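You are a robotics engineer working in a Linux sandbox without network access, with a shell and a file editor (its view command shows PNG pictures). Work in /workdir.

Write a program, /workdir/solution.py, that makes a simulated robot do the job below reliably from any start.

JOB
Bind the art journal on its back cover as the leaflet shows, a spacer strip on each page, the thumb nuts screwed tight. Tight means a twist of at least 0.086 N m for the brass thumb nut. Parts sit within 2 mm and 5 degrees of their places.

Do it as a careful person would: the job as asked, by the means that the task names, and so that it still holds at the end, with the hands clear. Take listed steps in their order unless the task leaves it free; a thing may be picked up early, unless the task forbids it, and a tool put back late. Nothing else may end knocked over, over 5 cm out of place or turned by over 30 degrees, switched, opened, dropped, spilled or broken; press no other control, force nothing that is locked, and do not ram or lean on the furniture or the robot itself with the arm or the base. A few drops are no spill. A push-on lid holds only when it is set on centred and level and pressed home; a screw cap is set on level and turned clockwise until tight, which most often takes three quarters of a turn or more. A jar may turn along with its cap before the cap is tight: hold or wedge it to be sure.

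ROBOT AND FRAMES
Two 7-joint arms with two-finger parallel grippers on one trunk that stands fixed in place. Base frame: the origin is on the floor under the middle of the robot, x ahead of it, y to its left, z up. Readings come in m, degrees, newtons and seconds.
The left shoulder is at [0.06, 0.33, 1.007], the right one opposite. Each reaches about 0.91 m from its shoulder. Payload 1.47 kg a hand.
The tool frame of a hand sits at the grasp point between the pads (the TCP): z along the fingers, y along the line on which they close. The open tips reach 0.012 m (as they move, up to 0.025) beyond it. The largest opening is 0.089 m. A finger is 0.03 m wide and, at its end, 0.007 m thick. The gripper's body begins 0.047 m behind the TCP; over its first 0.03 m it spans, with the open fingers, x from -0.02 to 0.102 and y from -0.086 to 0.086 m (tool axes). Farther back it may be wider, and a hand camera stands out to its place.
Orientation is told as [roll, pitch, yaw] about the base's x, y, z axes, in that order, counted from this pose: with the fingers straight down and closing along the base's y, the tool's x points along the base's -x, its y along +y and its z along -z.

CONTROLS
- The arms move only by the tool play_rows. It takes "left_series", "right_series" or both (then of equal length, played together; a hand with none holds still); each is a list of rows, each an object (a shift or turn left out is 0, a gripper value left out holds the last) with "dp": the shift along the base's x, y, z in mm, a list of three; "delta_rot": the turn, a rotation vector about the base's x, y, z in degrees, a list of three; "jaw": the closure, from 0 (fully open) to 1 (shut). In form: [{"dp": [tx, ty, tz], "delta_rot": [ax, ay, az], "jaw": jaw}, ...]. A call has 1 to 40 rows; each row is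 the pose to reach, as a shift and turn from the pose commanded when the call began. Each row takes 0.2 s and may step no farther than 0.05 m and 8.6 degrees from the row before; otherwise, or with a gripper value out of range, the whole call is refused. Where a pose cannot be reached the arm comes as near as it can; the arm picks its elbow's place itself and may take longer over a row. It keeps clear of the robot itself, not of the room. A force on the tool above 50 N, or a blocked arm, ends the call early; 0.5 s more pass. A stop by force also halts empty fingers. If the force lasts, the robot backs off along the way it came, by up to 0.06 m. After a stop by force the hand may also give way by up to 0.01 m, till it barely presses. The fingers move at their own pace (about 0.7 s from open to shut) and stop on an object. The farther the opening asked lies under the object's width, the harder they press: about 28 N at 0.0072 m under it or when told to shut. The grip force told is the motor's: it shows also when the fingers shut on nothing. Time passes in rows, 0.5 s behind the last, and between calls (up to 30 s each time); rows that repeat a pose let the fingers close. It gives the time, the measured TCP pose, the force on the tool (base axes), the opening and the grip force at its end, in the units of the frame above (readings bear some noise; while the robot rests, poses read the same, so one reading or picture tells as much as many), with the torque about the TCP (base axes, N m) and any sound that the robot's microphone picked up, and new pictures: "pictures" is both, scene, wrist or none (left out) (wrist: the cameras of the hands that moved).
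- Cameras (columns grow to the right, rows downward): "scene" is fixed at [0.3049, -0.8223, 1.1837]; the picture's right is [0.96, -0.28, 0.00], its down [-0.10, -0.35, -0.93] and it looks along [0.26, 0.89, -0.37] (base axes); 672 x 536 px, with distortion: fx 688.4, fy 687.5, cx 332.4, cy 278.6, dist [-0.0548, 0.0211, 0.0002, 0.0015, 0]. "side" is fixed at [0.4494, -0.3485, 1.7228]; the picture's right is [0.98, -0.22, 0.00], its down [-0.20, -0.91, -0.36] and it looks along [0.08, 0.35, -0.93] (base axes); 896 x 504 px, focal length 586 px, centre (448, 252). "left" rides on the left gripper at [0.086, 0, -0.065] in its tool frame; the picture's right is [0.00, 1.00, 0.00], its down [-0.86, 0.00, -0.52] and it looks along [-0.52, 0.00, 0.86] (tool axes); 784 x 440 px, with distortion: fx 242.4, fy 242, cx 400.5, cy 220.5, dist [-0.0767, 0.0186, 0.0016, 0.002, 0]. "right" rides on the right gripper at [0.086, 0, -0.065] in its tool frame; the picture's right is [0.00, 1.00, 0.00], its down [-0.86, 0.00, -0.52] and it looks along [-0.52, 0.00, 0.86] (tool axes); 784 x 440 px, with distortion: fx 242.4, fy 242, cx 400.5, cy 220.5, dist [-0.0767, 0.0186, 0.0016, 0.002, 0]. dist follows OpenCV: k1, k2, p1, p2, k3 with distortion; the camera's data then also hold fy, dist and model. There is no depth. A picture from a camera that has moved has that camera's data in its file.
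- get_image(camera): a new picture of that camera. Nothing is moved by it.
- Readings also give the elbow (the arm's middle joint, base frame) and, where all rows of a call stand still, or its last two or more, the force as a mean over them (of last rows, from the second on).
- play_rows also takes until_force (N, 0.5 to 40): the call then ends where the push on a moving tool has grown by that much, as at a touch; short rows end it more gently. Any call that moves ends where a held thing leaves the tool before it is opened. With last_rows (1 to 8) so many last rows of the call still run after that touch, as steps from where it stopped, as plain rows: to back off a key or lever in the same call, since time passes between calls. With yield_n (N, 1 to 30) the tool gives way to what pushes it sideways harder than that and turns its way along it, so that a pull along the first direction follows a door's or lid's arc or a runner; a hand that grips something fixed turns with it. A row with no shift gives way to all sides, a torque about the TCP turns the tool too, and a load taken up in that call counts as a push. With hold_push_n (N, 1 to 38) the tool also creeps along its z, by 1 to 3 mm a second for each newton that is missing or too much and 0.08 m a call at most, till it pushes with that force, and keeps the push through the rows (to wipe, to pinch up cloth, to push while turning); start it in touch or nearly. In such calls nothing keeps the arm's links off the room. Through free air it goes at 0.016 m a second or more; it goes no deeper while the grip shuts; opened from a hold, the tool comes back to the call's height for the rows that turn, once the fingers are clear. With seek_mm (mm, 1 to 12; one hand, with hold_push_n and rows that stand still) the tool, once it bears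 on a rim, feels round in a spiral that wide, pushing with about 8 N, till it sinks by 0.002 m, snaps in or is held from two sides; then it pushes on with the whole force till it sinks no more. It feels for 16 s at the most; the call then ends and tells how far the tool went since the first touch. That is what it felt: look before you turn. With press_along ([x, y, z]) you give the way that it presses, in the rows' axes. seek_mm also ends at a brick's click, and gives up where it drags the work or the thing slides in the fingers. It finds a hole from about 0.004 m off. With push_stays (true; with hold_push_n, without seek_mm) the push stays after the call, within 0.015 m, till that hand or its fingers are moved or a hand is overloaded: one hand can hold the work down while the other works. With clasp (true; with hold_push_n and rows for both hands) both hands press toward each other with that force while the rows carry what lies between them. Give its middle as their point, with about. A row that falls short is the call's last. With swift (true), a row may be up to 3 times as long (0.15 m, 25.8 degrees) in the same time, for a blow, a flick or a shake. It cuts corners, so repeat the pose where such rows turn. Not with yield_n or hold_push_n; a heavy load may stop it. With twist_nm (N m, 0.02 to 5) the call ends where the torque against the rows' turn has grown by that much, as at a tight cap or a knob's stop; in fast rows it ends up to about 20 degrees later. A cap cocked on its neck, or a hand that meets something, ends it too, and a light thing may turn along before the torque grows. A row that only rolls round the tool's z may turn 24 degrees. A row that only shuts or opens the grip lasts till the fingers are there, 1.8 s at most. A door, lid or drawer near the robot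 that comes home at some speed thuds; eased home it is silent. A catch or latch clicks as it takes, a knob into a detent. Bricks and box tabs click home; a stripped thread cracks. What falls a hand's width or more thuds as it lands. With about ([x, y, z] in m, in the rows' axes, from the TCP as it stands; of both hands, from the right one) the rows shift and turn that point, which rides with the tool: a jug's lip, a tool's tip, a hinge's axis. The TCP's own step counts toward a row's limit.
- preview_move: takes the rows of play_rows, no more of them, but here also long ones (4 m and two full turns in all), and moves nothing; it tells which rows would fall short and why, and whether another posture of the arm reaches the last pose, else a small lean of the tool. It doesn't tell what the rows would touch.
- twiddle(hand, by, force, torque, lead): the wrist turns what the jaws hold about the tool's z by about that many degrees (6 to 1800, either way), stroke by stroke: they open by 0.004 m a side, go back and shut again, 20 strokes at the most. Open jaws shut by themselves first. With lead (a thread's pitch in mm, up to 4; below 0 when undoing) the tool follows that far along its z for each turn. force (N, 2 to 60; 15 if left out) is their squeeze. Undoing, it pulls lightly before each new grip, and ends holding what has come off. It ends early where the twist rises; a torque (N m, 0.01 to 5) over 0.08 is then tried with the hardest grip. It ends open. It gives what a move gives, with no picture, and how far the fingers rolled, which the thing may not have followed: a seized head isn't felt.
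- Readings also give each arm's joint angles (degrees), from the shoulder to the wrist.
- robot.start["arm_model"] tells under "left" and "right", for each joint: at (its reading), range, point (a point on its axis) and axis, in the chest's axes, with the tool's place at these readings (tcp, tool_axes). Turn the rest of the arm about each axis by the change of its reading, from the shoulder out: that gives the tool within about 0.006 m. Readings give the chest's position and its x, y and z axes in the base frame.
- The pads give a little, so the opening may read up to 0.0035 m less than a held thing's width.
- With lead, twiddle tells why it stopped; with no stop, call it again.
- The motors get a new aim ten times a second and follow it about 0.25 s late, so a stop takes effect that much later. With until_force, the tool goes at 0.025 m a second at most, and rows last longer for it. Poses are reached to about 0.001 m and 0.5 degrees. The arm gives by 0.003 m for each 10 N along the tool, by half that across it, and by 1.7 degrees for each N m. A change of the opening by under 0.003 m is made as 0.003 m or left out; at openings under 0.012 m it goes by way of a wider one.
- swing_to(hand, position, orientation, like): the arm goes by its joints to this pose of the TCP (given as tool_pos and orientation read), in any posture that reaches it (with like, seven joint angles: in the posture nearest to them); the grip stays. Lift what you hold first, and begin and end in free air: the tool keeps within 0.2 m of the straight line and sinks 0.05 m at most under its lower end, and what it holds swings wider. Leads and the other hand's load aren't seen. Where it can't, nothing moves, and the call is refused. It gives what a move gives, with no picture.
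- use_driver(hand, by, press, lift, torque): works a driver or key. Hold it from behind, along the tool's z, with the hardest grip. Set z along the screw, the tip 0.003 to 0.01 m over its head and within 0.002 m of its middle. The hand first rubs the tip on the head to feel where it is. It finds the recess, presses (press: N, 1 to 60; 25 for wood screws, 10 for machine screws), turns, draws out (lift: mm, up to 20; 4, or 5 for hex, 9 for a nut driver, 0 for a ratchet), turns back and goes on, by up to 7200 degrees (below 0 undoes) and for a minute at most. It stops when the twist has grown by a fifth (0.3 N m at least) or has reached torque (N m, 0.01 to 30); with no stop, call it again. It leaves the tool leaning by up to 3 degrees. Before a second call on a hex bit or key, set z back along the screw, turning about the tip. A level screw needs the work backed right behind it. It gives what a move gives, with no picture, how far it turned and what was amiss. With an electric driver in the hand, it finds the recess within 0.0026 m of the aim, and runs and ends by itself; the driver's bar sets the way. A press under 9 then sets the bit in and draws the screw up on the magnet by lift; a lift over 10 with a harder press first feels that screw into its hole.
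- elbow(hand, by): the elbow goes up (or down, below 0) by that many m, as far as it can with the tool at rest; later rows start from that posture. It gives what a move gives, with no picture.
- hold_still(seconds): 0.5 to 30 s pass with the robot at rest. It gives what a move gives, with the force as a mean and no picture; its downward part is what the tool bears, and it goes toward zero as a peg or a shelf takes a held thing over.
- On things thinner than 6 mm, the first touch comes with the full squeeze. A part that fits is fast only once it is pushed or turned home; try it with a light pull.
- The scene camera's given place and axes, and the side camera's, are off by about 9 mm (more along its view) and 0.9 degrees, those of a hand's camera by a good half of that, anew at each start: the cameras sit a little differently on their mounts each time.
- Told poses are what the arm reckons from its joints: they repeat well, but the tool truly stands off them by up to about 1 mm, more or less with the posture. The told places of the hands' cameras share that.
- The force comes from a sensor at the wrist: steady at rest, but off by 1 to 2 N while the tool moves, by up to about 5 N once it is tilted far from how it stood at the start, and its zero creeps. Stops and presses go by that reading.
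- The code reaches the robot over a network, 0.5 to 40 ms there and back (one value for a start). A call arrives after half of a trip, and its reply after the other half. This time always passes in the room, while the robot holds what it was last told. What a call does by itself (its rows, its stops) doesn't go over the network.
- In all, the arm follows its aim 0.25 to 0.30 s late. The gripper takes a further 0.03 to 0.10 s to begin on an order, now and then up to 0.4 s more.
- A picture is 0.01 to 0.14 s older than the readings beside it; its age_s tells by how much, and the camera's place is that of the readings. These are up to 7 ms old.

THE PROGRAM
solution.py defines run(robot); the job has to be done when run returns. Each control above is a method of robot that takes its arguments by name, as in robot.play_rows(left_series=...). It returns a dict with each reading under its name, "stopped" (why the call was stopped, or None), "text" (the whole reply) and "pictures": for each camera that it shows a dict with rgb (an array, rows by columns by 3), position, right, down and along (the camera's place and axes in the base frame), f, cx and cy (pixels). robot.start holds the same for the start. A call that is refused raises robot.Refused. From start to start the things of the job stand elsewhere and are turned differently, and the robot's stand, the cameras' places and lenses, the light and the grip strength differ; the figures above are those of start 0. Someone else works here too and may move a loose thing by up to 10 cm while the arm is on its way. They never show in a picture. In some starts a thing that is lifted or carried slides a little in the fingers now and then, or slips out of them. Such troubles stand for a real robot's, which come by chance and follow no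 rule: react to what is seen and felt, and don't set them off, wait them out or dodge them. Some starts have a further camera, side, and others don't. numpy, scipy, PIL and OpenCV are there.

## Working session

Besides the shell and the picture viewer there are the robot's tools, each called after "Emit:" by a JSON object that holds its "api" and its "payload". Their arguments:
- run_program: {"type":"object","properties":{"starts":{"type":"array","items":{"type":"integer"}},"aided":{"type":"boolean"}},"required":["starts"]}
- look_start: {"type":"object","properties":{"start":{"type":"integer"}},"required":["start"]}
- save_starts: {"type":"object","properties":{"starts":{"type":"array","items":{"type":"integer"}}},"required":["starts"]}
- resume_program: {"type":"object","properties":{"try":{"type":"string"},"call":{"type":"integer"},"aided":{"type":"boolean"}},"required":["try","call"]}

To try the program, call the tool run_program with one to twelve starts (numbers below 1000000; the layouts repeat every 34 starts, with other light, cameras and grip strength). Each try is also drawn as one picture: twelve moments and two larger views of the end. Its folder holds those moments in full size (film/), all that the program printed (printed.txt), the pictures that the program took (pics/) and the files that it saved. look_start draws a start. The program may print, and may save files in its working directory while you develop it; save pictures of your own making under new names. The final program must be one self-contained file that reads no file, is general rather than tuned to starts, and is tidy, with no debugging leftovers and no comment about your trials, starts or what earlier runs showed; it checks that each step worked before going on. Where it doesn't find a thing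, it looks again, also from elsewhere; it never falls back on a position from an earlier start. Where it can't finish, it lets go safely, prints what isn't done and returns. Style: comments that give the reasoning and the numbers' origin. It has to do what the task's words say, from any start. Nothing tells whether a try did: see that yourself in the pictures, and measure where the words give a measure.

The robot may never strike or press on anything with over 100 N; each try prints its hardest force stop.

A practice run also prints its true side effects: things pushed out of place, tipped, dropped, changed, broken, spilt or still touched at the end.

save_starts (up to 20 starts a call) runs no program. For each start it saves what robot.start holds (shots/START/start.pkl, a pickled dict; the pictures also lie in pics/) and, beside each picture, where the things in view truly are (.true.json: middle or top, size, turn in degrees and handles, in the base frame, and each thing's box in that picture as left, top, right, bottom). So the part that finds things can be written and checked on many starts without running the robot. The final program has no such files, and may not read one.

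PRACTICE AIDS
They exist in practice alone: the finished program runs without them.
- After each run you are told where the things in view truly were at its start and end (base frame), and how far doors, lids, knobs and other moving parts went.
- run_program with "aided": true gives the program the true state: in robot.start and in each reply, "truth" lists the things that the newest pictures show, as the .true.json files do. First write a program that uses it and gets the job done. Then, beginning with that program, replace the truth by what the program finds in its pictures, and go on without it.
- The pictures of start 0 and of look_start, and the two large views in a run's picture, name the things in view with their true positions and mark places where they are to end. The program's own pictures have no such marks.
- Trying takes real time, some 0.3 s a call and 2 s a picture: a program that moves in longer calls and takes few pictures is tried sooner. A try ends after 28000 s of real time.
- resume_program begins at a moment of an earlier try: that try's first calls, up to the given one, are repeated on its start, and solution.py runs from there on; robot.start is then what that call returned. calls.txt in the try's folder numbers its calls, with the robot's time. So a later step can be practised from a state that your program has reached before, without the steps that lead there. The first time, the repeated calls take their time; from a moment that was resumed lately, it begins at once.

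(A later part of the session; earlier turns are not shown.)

View /workdir/view/m.png

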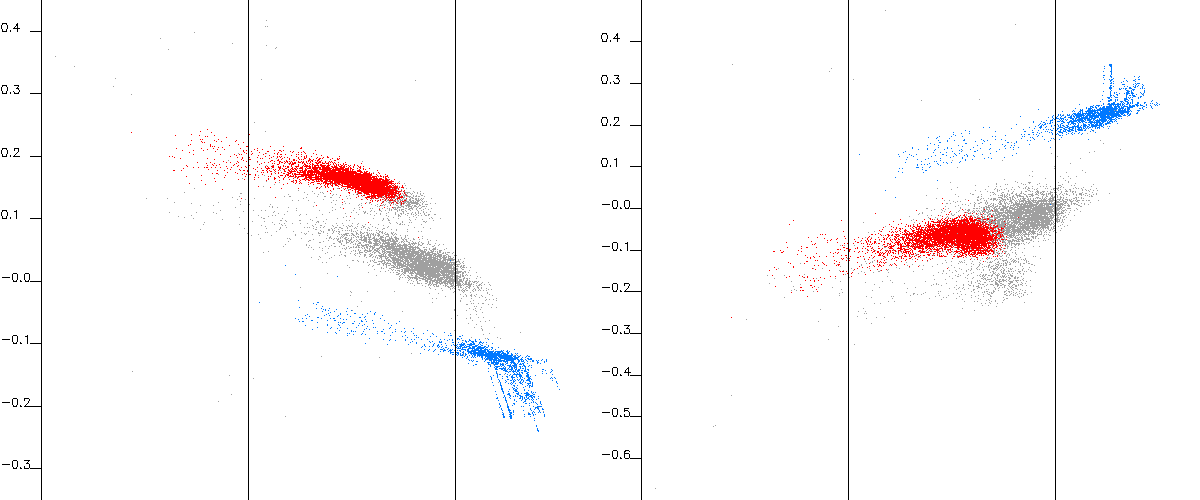

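```bash
cd /workdir && wc -l src/* && cat src/head.py src/geometry.py src/kit.py src/gripper.py
```

```text
  129 src/camera.py
   72 src/geometry.py
  181 src/gripper.py
    9 src/head.py
  458 src/job.py
   34 src/kit.py
  147 src/plan.py
   76 src/room.py
   78 src/survey.py
  238 src/vision.py
 1422 total
from collections import namedtuple
from functools import cache, cached_property
from itertools import combinations, product

import cv2
import numpy as np
from scipy.ndimage import binary_fill_holes
from scipy.optimize import least_squares
from scipy.spatial.transform import Rotation as Rot
# ---------------------------------------------------------------------------------------------
# Poses are 4 x 4 matrices in the base frame; lengths in m, angles in degrees.
# ---------------------------------------------------------------------------------------------
X, Y, Z = np.eye(3)


def unit(v):
    return v / np.linalg.norm(v, axis=-1, keepdims=True)


def wrap(degrees):
    return (degrees + 180.0) % 360.0 - 180.0


def azimuth(v):
    return np.degrees(np.arctan2(v[..., 1], v[..., 0]))


def ramp(value, zero, one):
    return np.clip((value - zero) / (one - zero), 0.0, 1.0)


def shift(*xyz):
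    pose = np.eye(4)
    pose[:3, 3] = np.ravel(xyz)
    return pose


def turn(axis, degrees=1.0):
    pose = np.eye(4)
    pose[:3, :3] = cv2.Rodrigues(np.radians(np.multiply(axis, float(degrees))))[0]
    return pose


def turn_between(start, end):
    return Rot.from_matrix(end[:3, :3] @ start[:3, :3].T).as_rotvec(degrees=True)


def apply(pose, points):
    return points @ pose[:3, :3].T + pose[:3, 3]


def invert(pose):
    return np.linalg.inv(pose)


def tilt(pose):
    return np.degrees(np.arccos(np.clip(pose[2, 2], -1, 1)))


def level(pose):
    return shift(pose[:3, 3]) @ turn(Z, azimuth(pose[:3, 0]))


def distance(a, b):
    return np.linalg.norm(a[:3, 3] - b[:3, 3])


def placed(poses, points):
    """The points under each of many poses."""
    return np.einsum("nij,mj->nmi", poses[:, :3, :3], points) + poses[:, None, :3, 3]


def circle(radius, z, count=48):
    angles = np.linspace(0, 2 * np.pi, count, endpoint=False)
    return np.c_[radius * np.cos(angles), radius * np.sin(angles), np.full(count, z)]


def corners_of(length, width, height, is_round=False):
    if is_round:
        return np.r_[circle(width / 2, height), circle(width / 2, 0)]
    return np.array(list(product((-0.5, 0.5), (-0.5, 0.5), (0, 1)))) * (length, width, height)
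# ---------------------------------------------------------------------------------------------
# The kit. Sizes are the parts' own, in m. A part's frame sits at the middle of its underside,
# x along its length, y toward the spine, z up; `spine` is how far its holes lie off the middle.
# A tint is (log red/green, log blue/green, log green) against the pale board in the same picture,
# which cancels light and colour cast; the bounds are drawn halfway to the next colour on the table.
# ---------------------------------------------------------------------------------------------
Kind = namedtuple("Kind", "name length width thick spine tint round")
BACK = Kind("back cover", 0.126, 0.058, 0.003, 0.019, ((-0.44, -0.13), (0.38, 0.95), (-4, -0.7)), False)
FRONT = BACK._replace(name="front cover")
BLUE = Kind("blue page", 0.120, 0.055, 0.0023, 0.0185, ((-3, -0.42), (0.35, 3), (-3, 1)), False)
YELLOW = BLUE._replace(name="yellow page", tint=((-0.25, 0.28), (-6, -0.55), (-1.6, 1)))
GREEN = BLUE._replace(name="green page", tint=((-3, -0.25), (-0.9, -0.05), (-3, 1)))
PINK = BLUE._replace(name="pink page", tint=((0.24, 3), (0.28, 3), (-3, 1)))
STRIP = Kind("spacer strip", 0.120, 0.015, 0.003, 0.0, ((0.09, 0.32), (-0.25, 0.13), (-2.2, -0.15)), False)
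WASHER = Kind("washer", 0.019, 0.019, 0.003, 0.0, ((-0.26, -0.06), (0.13, 0.44), (-1.3, 1)), True)
NUT = Kind("thumb nut", 0.018, 0.018, 0.010, 0.0, ((-0.2, 0.8), (-3, -0.33), (-3, 1)), True)
PAGES = (BLUE, YELLOW, GREEN, PINK)
GOLD = ((-0.2, 0.2), (-3, -0.33), (-3, 1))     # a nut's top; its wall mirrors the reddish wood
PALE = ((-0.09, 0.085), (-0.12, 0.13), (-1.2, 0.4))   # the boards, as against the orange table

# The leaflet's steps 2 to 12, from the back cover up.
STEPS = (BLUE, STRIP, YELLOW, STRIP, GREEN, STRIP, PINK, STRIP, FRONT, WASHER, WASHER, NUT, NUT)

HOLE = 0.006          # the holes' diameter; the posts are 5 mm thick and 3.2 mm at the tip
POSTS = (-0.042, 0.042)
POST_TOP = 0.038      # above the back cover's underside
SHOULDER = 0.0295     # here the thin threaded tip ends in a flat step
CHAMFER = 0.00045     # on a washer's rim
NUT_SINKS = 0.003     # a nut slips this far over the tip before its thread begins
PITCH = 0.0008
ART = 0.003           # the collage on a page and the dome on a nut stand this much higher at most
REST = 0.008          # the parts and the back cover lie this high above the board, on small rests
BOARD = 0.009         # the board's thickness
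LEAFLET = (0.420, 0.297)   # A3
# ---------------------------------------------------------------------------------------------
# The hands. A hand's pose is thought of as the bearing of its camera from the TCP (0 is away
# from the robot) with the fingers straight down, followed by a lean about a level axis.
# ---------------------------------------------------------------------------------------------
WIDEST = 0.089
DOWN = turn(X, 180)          # fingers down, camera at bearing 0
TOLD_ZERO = turn(Y, 180)     # the pose that orientations are told from


def tip_length(opening):
    """How far the fingertips reach beyond the TCP (found by touch): they swing on a linkage."""
    return np.interp(opening, [0, 0.018, 0.036, 0.055, 0.071, 0.089], [0.0245, 0.0254, 0.0247, 0.0222, 0.0187, 0.0124])


def hand_bodies(opening):
    """Corners of the convex bodies that a hand's own camera sees, in the tool frame: pads, links, palm."""
    tip, half = tip_length(opening), opening / 2
    pad = [(x, half + y, tip - z) for x in (-0.015, 0.015) for y, z in ((0, 0), (0.006, 0), (0, 0.038), (0.012, 0.038))]
    link = [(x, y, z) for x in (-0.014, 0.014)
            for y, z in ((half + 0.004, tip - 0.035), (half + 0.022, tip - 0.040), (0.012, -0.065), (0.066 + 0.45 * half, -0.065))]
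    palm = [(x * wide, y, z) for x in (-1, 1) for y in (-0.055, 0.055) for wide, z in ((0.026, -0.047), (0.031, -0.07))]
    return [np.array(body) * (1, side, 1) for body in (pad, link) for side in (1, -1)] + [np.array(palm)]


@cache
def hand_points(opening):
    """Points about 5 mm apart on those bodies, on the camera, on the box at the hand's back and on the wrist."""
    boxes = [((0.070, 0.104), (-0.015, 0.015), (-0.047, -0.082)), ((-0.063, -0.03), (-0.02, 0.02), (-0.075, -0.115))]
    points = np.vstack([np.linspace(a, b, 2 + int(np.linalg.norm(a - b) / 0.005))
                        for body in hand_bodies(opening) + [np.array(list(product(*box))) for box in boxes]
                        for a, b in combinations(body, 2) if np.sum(abs(a - b) > 1e-6) <= 2])
    wrist = [circle(0.045, z, 16) for z in np.linspace(-0.10, -0.28, 7)]
    return np.vstack([points[np.unique(np.round(points / 0.003), axis=0, return_index=True)[1]], *wrist])


def hand_pose(position, bearing, lean=(0, 0, 0)):
    return shift(position) @ turn(lean) @ turn(Z, bearing) @ DOWN


def bearing_and_lean(pose):
    normal = np.cross(-Z, pose[:3, 2])
    lean = normal / max(np.linalg.norm(normal), 1e-9) * (180 - tilt(pose))
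    return azimuth((turn(-lean) @ pose)[:3, 0]), lean


def glide(start, end, step=0.04):
    """Poses along the straight way, `step` m and 8 degrees apart at most (a row may take 50 mm and 8.6).

    The camera never swings through bearing 180, where the last joint has its stop.
    """
    a, b = (np.r_[pose[:3, 3], np.hstack(bearing_and_lean(pose))] for pose in (start, end))
    count = max(np.linalg.norm((b - a)[:3]) / step, (abs(b[3] - a[3]) + np.linalg.norm((b - a)[4:])) / 8, 1)
    return [hand_pose(v[:3], v[3], v[4:]) for v in np.linspace(a, b, int(np.ceil(count)) + 1)[1:]]


class Hand:
    def __init__(self, robot, name):
        self.robot, self.name, self.reading = robot, name, robot.start
        self.side = 1 if name == "left" else -1
        arm = robot.start["arm_model"][name]
        shoulder, elbow, wrist = (np.array(arm["point"][joint]) for joint in (0, 3, 4))
        self.shoulder = shoulder + robot.start["chest position"]
        self.arm_length = np.linalg.norm(elbow - shoulder) + np.linalg.norm(wrist - elbow)
        along = self.measured[:3, 2]
        self.wrist_behind = (arm["tcp"] - wrist) @ along
        self.wrist_beside = np.linalg.norm(np.cross(arm["tcp"] - wrist, along))
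        self.aim, self.readings_taken = self.measured, 1
        self.opening = WIDEST
        self.mount = np.zeros(6)
        # Out of the other arm's way: at shoulder height, a forearm ahead and a little outward.
        self.parking = hand_pose(self.shoulder + (0.45, 0.16 * self.side, 0), -90 * self.side)

    def read(self, key):
        return np.array(self.reading[f"{self.name}_{key}"])

    @property
    def measured(self):
        pose = shift(self.read("tool_pos"))
        pose[:3, :3] = Rot.from_euler("xyz", self.read("orientation"), degrees=True).as_matrix()
        return pose @ TOLD_ZERO

    @property
    def bearing(self):
        return bearing_and_lean(self.aim)[0]

    def holds(self, kind):
        """Whether the shut jaws stand as wide as this part; the pads give by up to 3.5 mm."""
        return self.opening == 0 and -0.0035 < self.read("gripper_width") - kind.width < 0.002

    def unfold(self):
        """Go to the parking place with the elbow up and the joints in the middle of their ranges.
        From a posture with the elbow out, the first joint meets its stop on the way across the bench."""
        angles = Rot.from_matrix((self.parking @ TOLD_ZERO)[:3, :3]).as_euler("xyz", degrees=True)
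        self.reading = self.robot.swing_to(hand=self.name, position=list(self.parking[:3, 3]), orientation=list(angles),
                                           like=[0, 0, 0, 100, 0, 80, -90])
        self.follow(self.parking, self.reading["stopped"])

    def spare_reach(self, pose):
        """By how many m the arm is longer than this pose needs; below 0 it falls short.

        The wrist joint can lie anywhere on a circle round the tool's axis. A pose with the camera
        within 40 degrees of facing the shoulder is too near the last joint's stop and counts as out of reach.
        """
        outward = pose[:3, 3] - self.shoulder
        bearing = bearing_and_lean(pose)[0]
        if abs(bearing - azimuth(outward)) > 140 or abs(bearing) > 170:
            return -1.0
        along = outward @ pose[:3, 2] - self.wrist_behind
        across = np.linalg.norm(np.cross(outward, pose[:3, 2])) - self.wrist_beside
        return self.arm_length - np.hypot(along, across)

    def play(self, poses, opening=None, **options):
        """Go through the poses, a row each. Returns why the arm was stopped, or None."""
        for first in range(0, len(poses), 40):
            chunk = poses[first:first + 40]
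            rows = [{"dp": list(1000 * (pose[:3, 3] - self.aim[:3, 3])), "delta_rot": list(turn_between(self.aim, pose))}
                    for pose in chunk]
            if opening is not None:
                self.opening = min(opening, WIDEST)
                rows[0]["jaw"] = 1 - self.opening / WIDEST
            self.reading = self.robot.play_rows(**{f"{self.name}_series": rows}, **options)
            self.follow(chunk[-1], self.reading["stopped"])
            if self.reading["stopped"] or distance(self.aim, chunk[-1]) > 0.01:
                return self.reading["stopped"] or "it fell short"
        return None

    def follow(self, goal, stopped):
        """Keep track of the commanded pose, which the rows count from and no reading tells.

        A move ends some 0.4 mm off it at random, so readings are averaged in; where the robot
        itself has changed the aim, the average starts anew.
        """
        measured = self.measured
        off, turned = measured[:3, 3] - goal[:3, 3], turn_between(goal, measured)
        astray = stopped or np.linalg.norm(off) > 0.0025 or np.linalg.norm(turned) > 1.5
        self.readings_taken = 1 if astray else min(self.readings_taken + 1, 8)
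        self.aim = turn(turned / self.readings_taken) @ goal
        self.aim[:3, 3] = goal[:3, 3] + off / self.readings_taken

    def move(self, pose, opening=None, step=0.04, **options):
        return self.play(glide(self.aim, pose, step), opening, **options)

    def rise(self, by, **options):
        return self.move(shift(0, 0, by) @ self.aim, **options)

    def sink(self, pose):
        """Go down to a pose until something is touched, slowly enough to stop within a mm. Returns the height left."""
        self.move(pose, step=0.0015, until_force=3)
        return self.measured[2, 3] - pose[2, 3]

    def rub(self, touch, radius):
        """Spiral out from a pose in light touch and in again, to find a hole. The arm gives 0.3 mm for
        each N, so this presses with 3 to 5 N. A slight twisting, out of step with the circles, lines up two holes."""
        poses = []
        for row, out in enumerate(1 - abs(np.linspace(-0.9, 1, 40))):
            aside = radius * out * np.array([np.cos(0.9 * row), np.sin(0.9 * row)])
            pose = turn(Z, 0.8 * out * np.sin(1.45 * row)) @ touch
            pose[:3, 3] = touch[:3, 3] + (*aside, -0.0009 - 0.0007 * out)
            poses.append(pose)
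        self.play(poses, until_force=9)

    def ease_down(self, goal, height, enough, radius, tries):
        """From a touch `height` above the goal, rub and sink until less than `enough` is left. Returns what is left."""
        touch = shift(0, 0, height) @ goal
        for _ in range(tries):
            if height > enough:
                self.rub(touch, radius)
                height = self.sink(goal)
        return height

    def set_jaws(self, opening):
        """Open or shut on the spot; 0 grips with the full 28 N."""
        return self.play([self.aim] * 2, opening)

    def view(self, picture):
        return View(picture, [apply(self.measured, body) for body in hand_bodies(self.read("gripper_width"))], self.mount)

    def look(self):
        """A picture with the arm at rest: pictures are older than the pose told with them."""
        self.reading = self.robot.hold_still(seconds=0.5)
        return self.view(self.robot.get_image(camera=self.name)["pictures"][self.name])
```

```bash
cd /workdir && cat src/camera.py src/vision.py src/survey.py
```

```text
BOARD_TINT = (0.23, -0.46, 5.0)   # the board's own tint, before a camera's cast and exposure


def mean_seen(values):
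    values = np.ravel(values)
    return np.nanmean(values) if np.isfinite(values).any() else np.nan


class View:
    """One picture, the place of the camera that took it, and the convex bodies of the hand that hide part of it."""

    def __init__(self, picture, bodies=(), mount=np.zeros(6)):
        self.rgb = picture["rgb"]
        self.focal = np.array([picture["f"], picture.get("fy") or picture["f"]])
        self.centre = np.array([picture["cx"], picture["cy"]])
        self.dist = np.array(picture.get("dist") if picture.get("dist") is not None else np.zeros(5), float)
        self.origin = np.array(picture["position"], float)
        self.axes = Rot.from_matrix(np.transpose([picture[k] for k in ("right", "down", "along")])).as_matrix()
        self.bodies, self.alike = bodies, {}
        self.remount(mount)

    def remount(self, mount):
        """Correct the camera's pose by a shift and a rotation vector in its own axes."""
        self.origin = self.origin + self.axes @ mount[:3]
        self.axes = self.axes @ Rot.from_rotvec(mount[3:]).as_matrix()
        self.hide([])

    def hide(self, bodies):
        """Take no notice of what shows where these convex bodies are."""
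        self.bodies = [*self.bodies, *bodies]
        hidden = np.zeros(self.rgb.shape[:2], np.uint8)
        for corners in self.bodies:
            cv2.fillConvexPoly(hidden, cv2.convexHull(self.project(corners).round().astype(np.int32)), 1)
        self.hidden = cv2.dilate(hidden, np.ones((3, 3), np.uint8))

    def sample(self, image, pixels):
        """Values of an image of this view at pixels; NaN outside it and behind the hand."""
        u, v = pixels.astype(np.float32).transpose(2, 0, 1)
        values = cv2.remap(image, u, v, cv2.INTER_LINEAR)
        values[cv2.remap(self.hidden, u, v, cv2.INTER_NEAREST, borderValue=1) > 0] = np.nan
        return values

    @cached_property
    def colour(self):
        return cv2.GaussianBlur(self.rgb.astype(np.float32), (0, 0), 0.6)

    @cached_property
    def tint(self):
        red, green, blue = np.log(self.colour + 4).transpose(2, 0, 1)
        tint = np.dstack([red - green, blue - green, green])
        some, board = tint[::3, ::3].reshape(-1, 3), np.array(BOARD_TINT)
        for spread in (0.13, 0.08, 0.06):
            alike = some[np.hypot(some[:, 0] - board[0], (some[:, 1] - board[1]) / 1.5) < spread]
            if len(alike) > 50:
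                board = np.median(alike[alike[:, 2] >= np.percentile(alike[:, 2], 70)], axis=0)
        return tint - board.astype(np.float32)

    def likeness(self, bounds):
        """0 to 1 for each pixel: does its tint lie within these (softened) bounds?"""
        if bounds not in self.alike:
            alike = np.ones(self.hidden.shape, np.float32)
            for channel, (low, high) in zip(self.tint.transpose(2, 0, 1), bounds):
                for bound, inward in ((low, 1), (high, -1)):
                    soft = inward * (0.025 + 0.12 * abs(bound))
                    alike *= ramp(channel, bound - soft, bound + soft)
            if bounds in (NUT.tint, GOLD):   # the highlight on brass has the colour of the lamp
                alike[binary_fill_holes(alike > 0.5) & (self.tint[..., 2] > 0)] = 1.0
            self.alike[bounds] = alike
        return self.alike[bounds]

    def share(self, bounds, points):
        """How much of what shows at these points has this tint; NaN if none of them shows."""
        return mean_seen(self.sample(self.likeness(bounds), self.project(points)[None]))

    def project(self, points):
        local = (points - self.origin) @ self.axes
        xy = np.clip(local[..., :2] / np.maximum(local[..., 2:], 1e-4), -4.0, 4.0)
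        x, y = xy[..., 0], xy[..., 1]
        k1, k2, p1, p2, k3 = self.dist
        r2 = x * x + y * y
        gain = 1 + r2 * (k1 + r2 * (k2 + r2 * k3))
        return np.stack([x * gain + 2 * p1 * x * y + p2 * (r2 + 2 * x * x),
                         y * gain + 2 * p2 * x * y + p1 * (r2 + 2 * y * y)], -1) * self.focal + self.centre

    def rays(self, pixels):
        """Unit rays through pixels, in the camera's own axes."""
        flat = cv2.undistortPointsIter(((pixels - self.centre) / self.focal)[:, None], np.eye(3), self.dist,
                                       None, None, (cv2.TERM_CRITERIA_COUNT, 30, 0))[:, 0]
        return unit(np.c_[flat, np.ones(len(flat))])


def calibrate(views):
    """Find how a hand camera really sits on its mount, from pictures of the still scene.

    Two rays to the same spot of texture must meet; the mount is chosen so that they do. Returns
    the mount's correction and the spots' places, or None if the pictures do not settle it.
    """
    sift = cv2.SIFT_create(contrastThreshold=0.015, enable_precise_upscale=True)
    features = []
    for view in views:
        spots, marks = sift.detectAndCompute(cv2.cvtColor(view.rgb, cv2.COLOR_RGB2GRAY), 1 - view.hidden)
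        features.append((view.rays(np.array([s.pt for s in spots])), marks))
    pairs = [(i, j, features[i][0][best.queryIdx], features[j][0][best.trainIdx])
             for i in range(len(views)) for j in range(i)
             for best, second in cv2.BFMatcher().knnMatch(features[i][1], features[j][1], k=2)
             if best.distance < 0.7 * second.distance]
    first, second, ray1, ray2 = map(np.array, zip(*pairs))
    origins, axes = np.array([v.origin for v in views]), np.array([v.axes for v in views])

    def meet(mount):
        origin, frame = origins + axes @ mount[:3], axes @ Rot.from_rotvec(mount[3:]).as_matrix()
        a, b = np.einsum("nij,nj->ni", frame[first], ray1), np.einsum("nij,nj->ni", frame[second], ray2)
        base, normal = origin[second] - origin[first], np.cross(a, b)
        sine = np.linalg.norm(normal, axis=1) + 1e-9
        far1, far2 = ((np.cross(base, r) * normal).sum(1) / sine ** 2 for r in (b, a))
        miss = (base * normal).sum(1) / sine / np.hypot(far1, far2) * views[0].focal[0]
        sound = (np.minimum(far1, far2) > 0.08) & (np.maximum(far1, far2) < 1.5) & (sine > 0.05)
        return miss, sound, origin[first] + a * far1[:, None]

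    mount = np.zeros(6)
    for pixels in (6.0, 1.5, 0.5):
        miss, sound, _ = meet(mount)
        keep = sound & (abs(miss) < 3 * pixels)
        fit = least_squares(lambda m: meet(m)[0][keep], mount, loss="cauchy", f_scale=pixels, x_scale=0.002)
        mount = fit.x
    miss, sound, places = meet(mount)
    keep = sound & (abs(miss) < 0.7)
    doubt = 0.4 * np.sqrt(np.diag(np.linalg.pinv(fit.jac.T @ fit.jac)))   # for rays good to 0.4 pixels
    return (mount, places[keep]) if keep.sum() > 100 and doubt[:3].max() < 0.0006 else None
def plan_view(views, tints, plane, half, cell):
    """Lay the views over one another on a plane. For each tint: +1 where it shows, -1 where not, 0 unseen."""
    xs, ys = (np.arange(-int(h / cell), int(h / cell) + 1) * cell for h in half)
    points = apply(plane, np.dstack([*np.meshgrid(xs, ys), np.zeros((len(ys), len(xs)))]))
    total, weights = np.zeros((len(tints), len(ys), len(xs)), np.float32), 1e-9
    for view in views:
        pixels, sight = view.project(points), view.origin - points
        shown = np.array([view.sample(view.likeness(tint), pixels) for tint in tints])
        # A view counts by the pixels that it spends on a cell.
        weight = ~np.isnan(shown[0]) * view.focal[0] ** 2 * abs(sight @ plane[:3, 2]) / np.linalg.norm(sight, axis=2) ** 3
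        total += (2 * np.nan_to_num(shown) - 1) * weight
        weights = weights + weight
    return (total / weights).astype(np.float32), points


def stencil(kind, degrees, cell):
    """Weights that sum to +1/2 over a part's outline and to -1/2 over a band around it."""
    band = max(0.004, 2 * cell)
    gap = kind.thick / 4   # seen at a slant, a thick part covers more than its footprint
    steps = int((np.hypot(kind.length, kind.width) / 2 + 2 * band) / cell)
    x, y = np.meshgrid(*[np.arange(-steps, steps + 1) * cell] * 2)
    if kind.round:
        outside = np.hypot(x, y) - kind.width / 2
    else:
        c, s = np.cos(np.radians(degrees)), np.sin(np.radians(degrees))
        outside = np.maximum(abs(c * x + s * y) - kind.length / 2, abs(c * y - s * x) - kind.width / 2)
    inner, near, far = (ramp(outside, limit + cell / 2, limit - cell / 2) for limit in (0, gap, gap + band))
    around = far - near
    return (inner / inner.sum() - around / around.sum()).astype(np.float32) / 2


def search(views, kind, centre, half, swing=90, cell=0.001, count=1):
    """The best places for a part in the plane of pose `centre`, within `half` (m, along its x and y)
    and `swing` degrees of it, as (score, pose), the best first. An empty board scores 0, a perfect match 1."""
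    to_top = shift(0, 0, kind.thick * (0.5 if kind is NUT else 1.0))
    margin = np.hypot(kind.length, kind.width) / 2 + 0.005
    (shown,), points = plan_view(views, [kind.tint], centre @ to_top, np.add(half, margin), cell)
    angles = [0.0] if kind.round else np.arange(-swing, swing + 1, 3.0)
    best, angle = np.full(shown.shape, -1.0), np.zeros(shown.shape)
    for degrees in angles:
        score = cv2.filter2D(shown, -1, stencil(kind, degrees, cell), borderType=cv2.BORDER_CONSTANT)
        angle[score > best] = degrees
        best = np.maximum(best, score)
    local = apply(invert(centre), points)
    best[(abs(local[..., :2]) > np.add(half, cell)).any(axis=2)] = -1.0
    found = []
    for _ in range(count):
        spot = np.unravel_index(np.argmax(best), best.shape)
        pose = centre @ shift(*local[spot][:2], 0) @ turn(Z, angle[spot])
        found.append((best[spot], pose))
        apart = abs(apply(invert(pose), points)[..., :2])
        best[(apart < 0.9 * np.array([kind.length, kind.width])).all(axis=2)] = -1.0
    return found


def edges_of(kind, pose, view):
    """Points on the edges that a part shows to this view (in the part's frame), the edges' outward
    normals in the picture, and on which of the part's four sides each point lies."""
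    corners = corners_of(kind.length, kind.width, kind.thick, kind.round)
    if kind is WASHER:
        corners = np.vstack([circle(kind.width / 2 - inset, z) for inset, z in
                             ((CHAMFER, 0), (0, CHAMFER), (0, kind.thick - CHAMFER), (CHAMFER, kind.thick))])
    local = (apply(pose, corners) - view.origin) @ view.axes
    hull = corners[cv2.convexHull((1000 * local[:, :2] / local[:, 2:]).astype(np.float32), returnPoints=False)[:, 0]]
    loops = [hull, circle(HOLE / 2, kind.thick, 24)] if kind is WASHER else [hull]
    segments = [ends for loop in loops for ends in zip(loop, np.roll(loop, -1, axis=0))]
    points, ahead = [], []
    for a, b in segments:
        length = np.linalg.norm(b - a)
        steps = max(30 if length > 0.014 else 1, round(length / 0.0015))   # a strip's short ends must count too
        points += [a + (b - a) * (i + 0.5) / steps for i in range(steps)]
        ahead += [(b - a) / length * 1e-4] * steps
    points = np.array(points)
    along = unit(view.project(apply(pose, points + ahead)) - view.project(apply(pose, points)))
    sides = np.round(azimuth(points / (kind.length, kind.width, 1)) / 90) % 4
    return points, np.c_[along[:, 1], -along[:, 0]], sides


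def sharpness(inner, outer):
    """The step in colour across an edge, as a share of the brightness there."""
    return np.linalg.norm(outer - inner, axis=-1) / ((inner + outer).mean(axis=-1) / 2 + 30)


def best_on_edges(view, kind, poses, handicaps):
    """Of these neighbouring poses, the one whose edges lie on the sharpest steps of colour, side by side."""
    points, normals, sides = edges_of(kind, poses[np.argmin(handicaps)], view)
    pixels = view.project(placed(poses, points))
    sharp = np.nan_to_num(sharpness(*(view.sample(view.colour, pixels + k * normals) for k in (-0.7, 0.7))), nan=0.02)
    score = np.mean([(sharp / (sharp + 0.12))[:, sides == side].mean(axis=1) for side in range(4)], axis=0)
    return poses[np.argmax(score - handicaps)]


def edge_offsets(view, kind, pixels, normals, window):
    """How far out along each normal the part's edge lies (pixels), and how clear it is (0 to 1; NaN unseen).

    The edge is the steepest change of colour, preferring one where the part's own hue ends.
    """
    steps = np.arange(-window - 3, window + 3.01, 0.5)
    line = pixels[:, None] + normals[:, None] * steps[:, None]
    colour, alike = view.sample(view.colour, line), view.sample(view.likeness(kind.tint), line)
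    seen = ~np.isnan(alike[:, abs(steps) <= 1.5]).any(axis=1)
    span = len(steps) - 12

    def at(values, k):
        return values[:, 6 + k:6 + k + span]

    slope = np.nan_to_num(np.linalg.norm(at(colour, 1) - at(colour, -1), axis=2))
    slope /= np.nan_to_num(colour).mean(axis=(1, 2))[:, None] + 30
    ends = np.clip(sum(np.nan_to_num(at(alike, -k) - at(alike, k)) for k in (3, 4, 5, 6)) / 4, 0, 1)
    peak = (slope >= np.roll(slope, 1, axis=1)) & (slope > np.roll(slope, -1, axis=1))
    peak[:, [0, -1]] = False
    score = peak * slope / (slope + 0.08) * (0.25 + ends) * np.exp(-0.5 * (steps[6:-6] / (1.2 * window)) ** 2)
    rows, best = np.arange(len(pixels)), score.argmax(axis=1).clip(1, span - 2)
    before, top, after = (slope[rows, best + k] for k in (-1, 0, 1))
    offset = steps[6 + best] + 0.25 * np.clip((after - before) / np.maximum(2 * top - before - after, 1e-6), -1, 1)
    clear = peak[rows, best] * ramp(top, 0.02, 0.06) * (0.6 + 0.4 * ramp(ends[rows, best], 0.1, 0.5))
    return offset, np.where(seen, clear, np.nan)


Fit = namedtuple("Fit", "pose support seen doubt bias")


def fit_outline(views, kind, pose, slack, windows=(7, 5, 3, 2, 1.5)):
    """Lay a part's outline on its edges in the views. `slack` is how far the pose may be off:
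    along its own x, y, z (m) and about them (degrees). A seventh unknown takes up the fraction of a
    pixel by which blur moves all edges outward or inward."""
    def moved(x):
        return pose @ shift(x[:3]) @ turn(x[3:6])

    slack = np.r_[slack, 0.15]
    x, nudges = np.zeros(7), np.diag([1e-4] * 3 + [0.1] * 3 + [0])[:6]
    for window in windows:
        slopes, offsets, clear, sides = [], [], [], []
        for view in views:
            points, normals, side = edges_of(kind, moved(x), view)
            pixels = view.project(apply(moved(x), points))
            offset, weight = edge_offsets(view, kind, pixels + x[6] * normals, normals, window)
            slopes.append(np.transpose([((view.project(apply(moved(x + n), points)) - pixels) * normals).sum(1) / n.max()
                                        for n in nudges] + [np.ones(len(points))]))
            offsets.append(offset)
            clear.append(weight)
            sides.append(side)
        slopes, offsets, clear, sides = map(np.concatenate, (slopes, offsets, clear, sides))
        step = np.zeros(7)
        for width in np.linspace(1.0, 0.4, 6) * window:
            # Neighbouring points share their errors, so each counts as good to 1.5 pixels only.
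            weight = np.nan_to_num(clear) / (1 + ((offsets - slopes @ step) / width) ** 2) ** 2 / 1.5 ** 2
            normal = slopes.T @ (slopes * weight[:, None]) + np.diag(slack ** -2.0)
            step = np.linalg.solve(normal, slopes.T @ (weight * offsets) - x / slack ** 2)
        x = x + step
    agree = clear * (abs(offsets - slopes @ step) < 0.8)
    seen = [agree[(sides == side) & ~np.isnan(agree)] for side in range(4)]
    support = np.array([a.mean() if len(a) >= 5 else np.nan for a in seen])
    return Fit(moved(x), support, np.mean(~np.isnan(agree)), np.sqrt(np.diag(np.linalg.inv(normal)))[:6], x[6])


def spine_side(views, kind, pose):
    """The pose or its half turn, whichever has the holes (on the back cover: the posts) where they show."""
    def evidence(pose):
        if kind is BACK:
            shafts = np.array([(x, kind.spine, z) for x in POSTS for z in np.linspace(0.008, POST_TOP, 15)])
            return mean_seen([view.share(NUT.tint, apply(pose, shafts)) for view in views])
        return mean_seen([np.median(sharpness(*(view.sample(view.colour, view.project(apply(pose, ring))[None]) for ring in rings)))
                          for view in views for x in POSTS
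                          for rings in [[circle(r * HOLE, kind.thick, 16) + (x, kind.spine, 0) for r in (0.25, 0.75)]]])

    other = pose @ turn(Z, 180)
    return other if kind.spine and evidence(other) > evidence(pose) + 0.2 else pose


def is_sure(fit):
    """Three sides of a part at least show an edge where the fitted outline runs."""
    return np.sum(fit.support > 0.45) >= min(3, np.isfinite(fit.support).sum()) >= 2


def see_held(view, grip, pose):
    """Where a part is between the pads. They fix it crosswise, but it may slide and tip between them."""
    kind, pivot = grip.kind, shift(grip.offset, 0, 0)
    grid = np.array(list(product(np.arange(-0.012, 0.0121, 0.0005), [0] if kind.round else np.arange(-8, 8.1),
                                 np.arange(-0.006, 0.0061, 0.001))))
    poses = np.array([pose @ pivot @ shift(x, 0, z) @ turn(Y, tip) @ invert(pivot) for x, tip, z in grid])
    # One view can hardly tell along from down for a small part; of the two, down is the likelier slide.
    pose = best_on_edges(view, kind, poses, 0.04 * np.linalg.norm(grid / (0.004, 8, 0.008), axis=1))
    return fit_outline([view], kind, pose, (0.0007, 0.0005, 0.001, 1, 1, 1), (2.5, 2, 1.5))


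def see_stacked(view, kind, pose, slack):
    """Where a sheet lies on the book, if within 3 mm sideways and `slack` in height of the pose."""
    aside = np.arange(-0.003, 0.0031, 0.0005)
    grid = np.array(list(product(aside, aside, np.linspace(-slack, slack, 5), (-1, 0, 1))))
    poses = np.array([pose @ shift(x, y, z) @ turn(Z, yaw) for x, y, z, yaw in grid])
    pose = best_on_edges(view, kind, poses, 0.02 * np.linalg.norm(grid / (0.003, 0.003, slack, 2), axis=1))
    return fit_outline([view], kind, pose, (0.001, 0.001, slack / 2, 0.7, 0.3, 1), (2.5, 2, 1.5))


def see_near(views, kind, pose):
    """The part, if it lies about where this pose says; else None."""
    score, place = search(views, kind, pose, (max(kind.length / 4, 0.008), 0.008), swing=9)[0]
    fit = fit_outline(views, kind, place, (0.003, 0.003, 0.002, 0.7, 0.7, 2))
    return fit.pose if score > 0.25 and is_sure(fit) else None


def outline(kind, grown):
    """48 points round a part at half its height, on an outline grown by so much."""
    if kind.round:
        return circle(kind.width / 2 + grown, kind.thick / 2)
    square = circle(1, 0) / abs(circle(1, 0)).max(axis=1, keepdims=True)
    return square * (kind.length / 2 + grown, kind.width / 2 + grown, 0) + kind.thick / 2 * Z


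def lean_to_fit(views, kind, pose):
    """From a level guess, shift and tilt a part until its tint shows within its outline and not round it.
    Each round draws poses round the best tenth of the last. Returns the score, as of search(), and the pose."""
    grown = np.array([-0.005, -0.0025, -0.0007, 0.0018, 0.003, 0.005])
    points, weights = np.vstack([outline(kind, by) for by in grown]), np.repeat(-np.sign(grown), 48) / (48 * len(grown))
    random = np.random.default_rng(0)
    mean, spread = np.zeros(6), np.diag([0.007, 0.007, 0.007, 20, 15, 6]) ** 2
    for _ in range(14):
        drawn = random.multivariate_normal(mean, spread, 300)
        poses = np.array([pose @ shift(x[:3]) @ turn(x[3:] * (1, 1, not kind.round)) for x in drawn])
        shown = [2 * view.sample(view.likeness(kind.tint), view.project(placed(poses, points))) - 1 for view in views]
        scores = np.nan_to_num(shown).mean(axis=0) @ weights
        best = drawn[np.argsort(scores)[-30:]]
        mean, spread = best.mean(axis=0), 0.8 * np.cov(best.T) + 0.3 * spread
    return scores.max(), poses[scores.argmax()]


def see_astray(views, kind, around):
    """A part that was dropped or moved, within 12 cm of the level pose `around` at the height of the
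    rests: it may lie on the table, on other parts or against the posts. None if it does not show."""
    hits = [hit for z in np.arange(-REST - BOARD, POST_TOP, BOARD)
            for hit in search(views, kind, around @ shift(0, 0, z), (0.12, 0.12), cell=0.002, count=2)]
    hits = [hit if kind is NUT else lean_to_fit(views, kind, hit[1]) for hit in sorted(hits, key=lambda hit: -hit[0])[:5]]
    for score, pose in sorted(hits, key=lambda hit: -hit[0]):
        fit = fit_outline(views, kind, pose, (0.003, 0.003, 0.003, 4, 4, 2), (5, 3, 2, 1.5))
        if score > 0.25 and is_sure(fit):
            return fit.pose
    return None
# ---------------------------------------------------------------------------------------------
# Finding the things. `bench` is a level frame under the back cover's middle, x away from the robot.
# ---------------------------------------------------------------------------------------------
def find_bench(views):
    """The bench, to a few cm, from far-off views; None if they do not show it.

    The four pages show in the same place in all views only on the plane in which they lie. The
    back cover is the plate on that plane that is navy all over; the front one bears a label.
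    """
    def pages_at(height):   # looked for in all that the arms can reach in front of the robot
        shown, points = plan_view(views, [page.tint for page in PAGES], shift(0.65, 0, height), (0.40, 0.70), 0.006)
        scores = [cv2.blur(s, (11, 11)) for s in shown]
        return sum(s.max() for s in scores), [points.reshape(-1, 3)[s.argmax()] for s in scores]

    height = max(np.arange(0.60, 0.96, 0.02), key=lambda h: pages_at(h)[0])
    height = max(height + np.arange(-0.015, 0.016, 0.005), key=lambda h: pages_at(h)[0])
    pages, places = pages_at(height)
    middle = shift(np.mean(places, axis=0) - BLUE.thick * Z) @ turn(Z, -90)
    score, pose = search(views, BACK, middle, (0.30, 0.20), swing=45, cell=0.004)[0]
    return pose @ turn(Z, 90) if pages > 0 and score > 0.2 else None


def find_level(spots, bench):
    """The height of the pages' undersides: most of the texture near the bench is the art on them."""
    heights = spots[(abs(apply(invert(bench), spots)) < (0.15, 0.35, 0.06)).all(axis=1), 2]
    alike = abs(heights - heights[:, None]) < 0.003
    return np.median(heights[alike[alike.sum(axis=1).argmax()]]) - BLUE.thick


def find_leaflet(spots, bench):
    """The middle of the leaflet's lower edge (x across it, y up it, z out of it), or None: most
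    of the textured spots above and behind the board lie on its plane."""
    local = apply(invert(bench), spots)
    spots = spots[(local[:, 2] > 0.02) & (local[:, 0] > 0) & (np.linalg.norm(local, axis=1) < 0.5)]
    if len(spots) < 30:
        return None
    threes = spots[np.random.default_rng(0).integers(len(spots), size=(300, 3))]
    normals = np.cross(threes[:, 1] - threes[:, 0], threes[:, 2] - threes[:, 0])
    on = abs(spots @ normals.T - (threes[:, 0] * normals).sum(1)) < 0.003 * np.linalg.norm(normals, axis=1)
    spots = spots[on[:, on.sum(0).argmax()]]
    normal = np.linalg.svd(spots - spots.mean(0), full_matrices=False)[2][2]
    normal *= np.sign(normal[2])
    across = unit(np.cross(Z, normal))
    pose = shift(spots.mean(0))
    pose[:3, :3] = np.transpose([across, np.cross(normal, across), normal])
    # Its margins are blank, so it is taken to stand as nearly behind the book as the print allows.
    printed, half = apply(invert(pose), spots)[:, 0], LEAFLET[0] / 2
    middle = np.clip((invert(pose) @ bench)[0, 3], np.percentile(printed, 99) - half, np.percentile(printed, 1) + half)
    return pose @ shift(middle, (bench[2, 3] - REST - pose[2, 3]) / pose[2, 1], 0)


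def covers(kind, pose, point, margin=0.0):
    return (abs(apply(invert(pose), point)[:2]) < (kind.length / 2 + margin, kind.width / 2 + margin)).all()


def find_parts(views, kind, bench, others, drops):
    """All parts of a kind that lie flat, these `drops` under the height of the rests, as (score, pose),
    the best first. `others` are parts known to be there, whose art must not be mistaken for one."""
    least = {STRIP: 0.5, WASHER: 0.5, NUT: 0.55}.get(kind, 0.3)   # between a part's score and the best of the clutter
    found = [hit for drop in drops
             for hit in search(views, kind, bench @ shift(0, 0, -drop) @ turn(Z, -90), (0.42, 0.25), cell=0.002, count=12)]
    parts = []
    for score, pose in sorted(found, key=lambda hit: -hit[0]):
        taken = [(part.kind, part.pose) for part in others] + [(kind, known) for _, known in parts]
        if score < least or any(covers(*known, pose[:3, 3], 0.004) for known in taken):
            continue
        top = apply(pose, circle(0.005, kind.thick))
        if kind is not NUT or mean_seen([view.share(GOLD, top) for view in views]) > 0.3:
            parts.append((score, pose))
    return parts


class Part:
    def __init__(self, kind, pose):
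        self.kind, self.pose = kind, pose
        self.home = pose   # where it lay at first, on its rests
        self.lost = False  # if so, the pose is only where it was last known to be
        self.missed = []   # poses in which a hand failed to get hold of it
```

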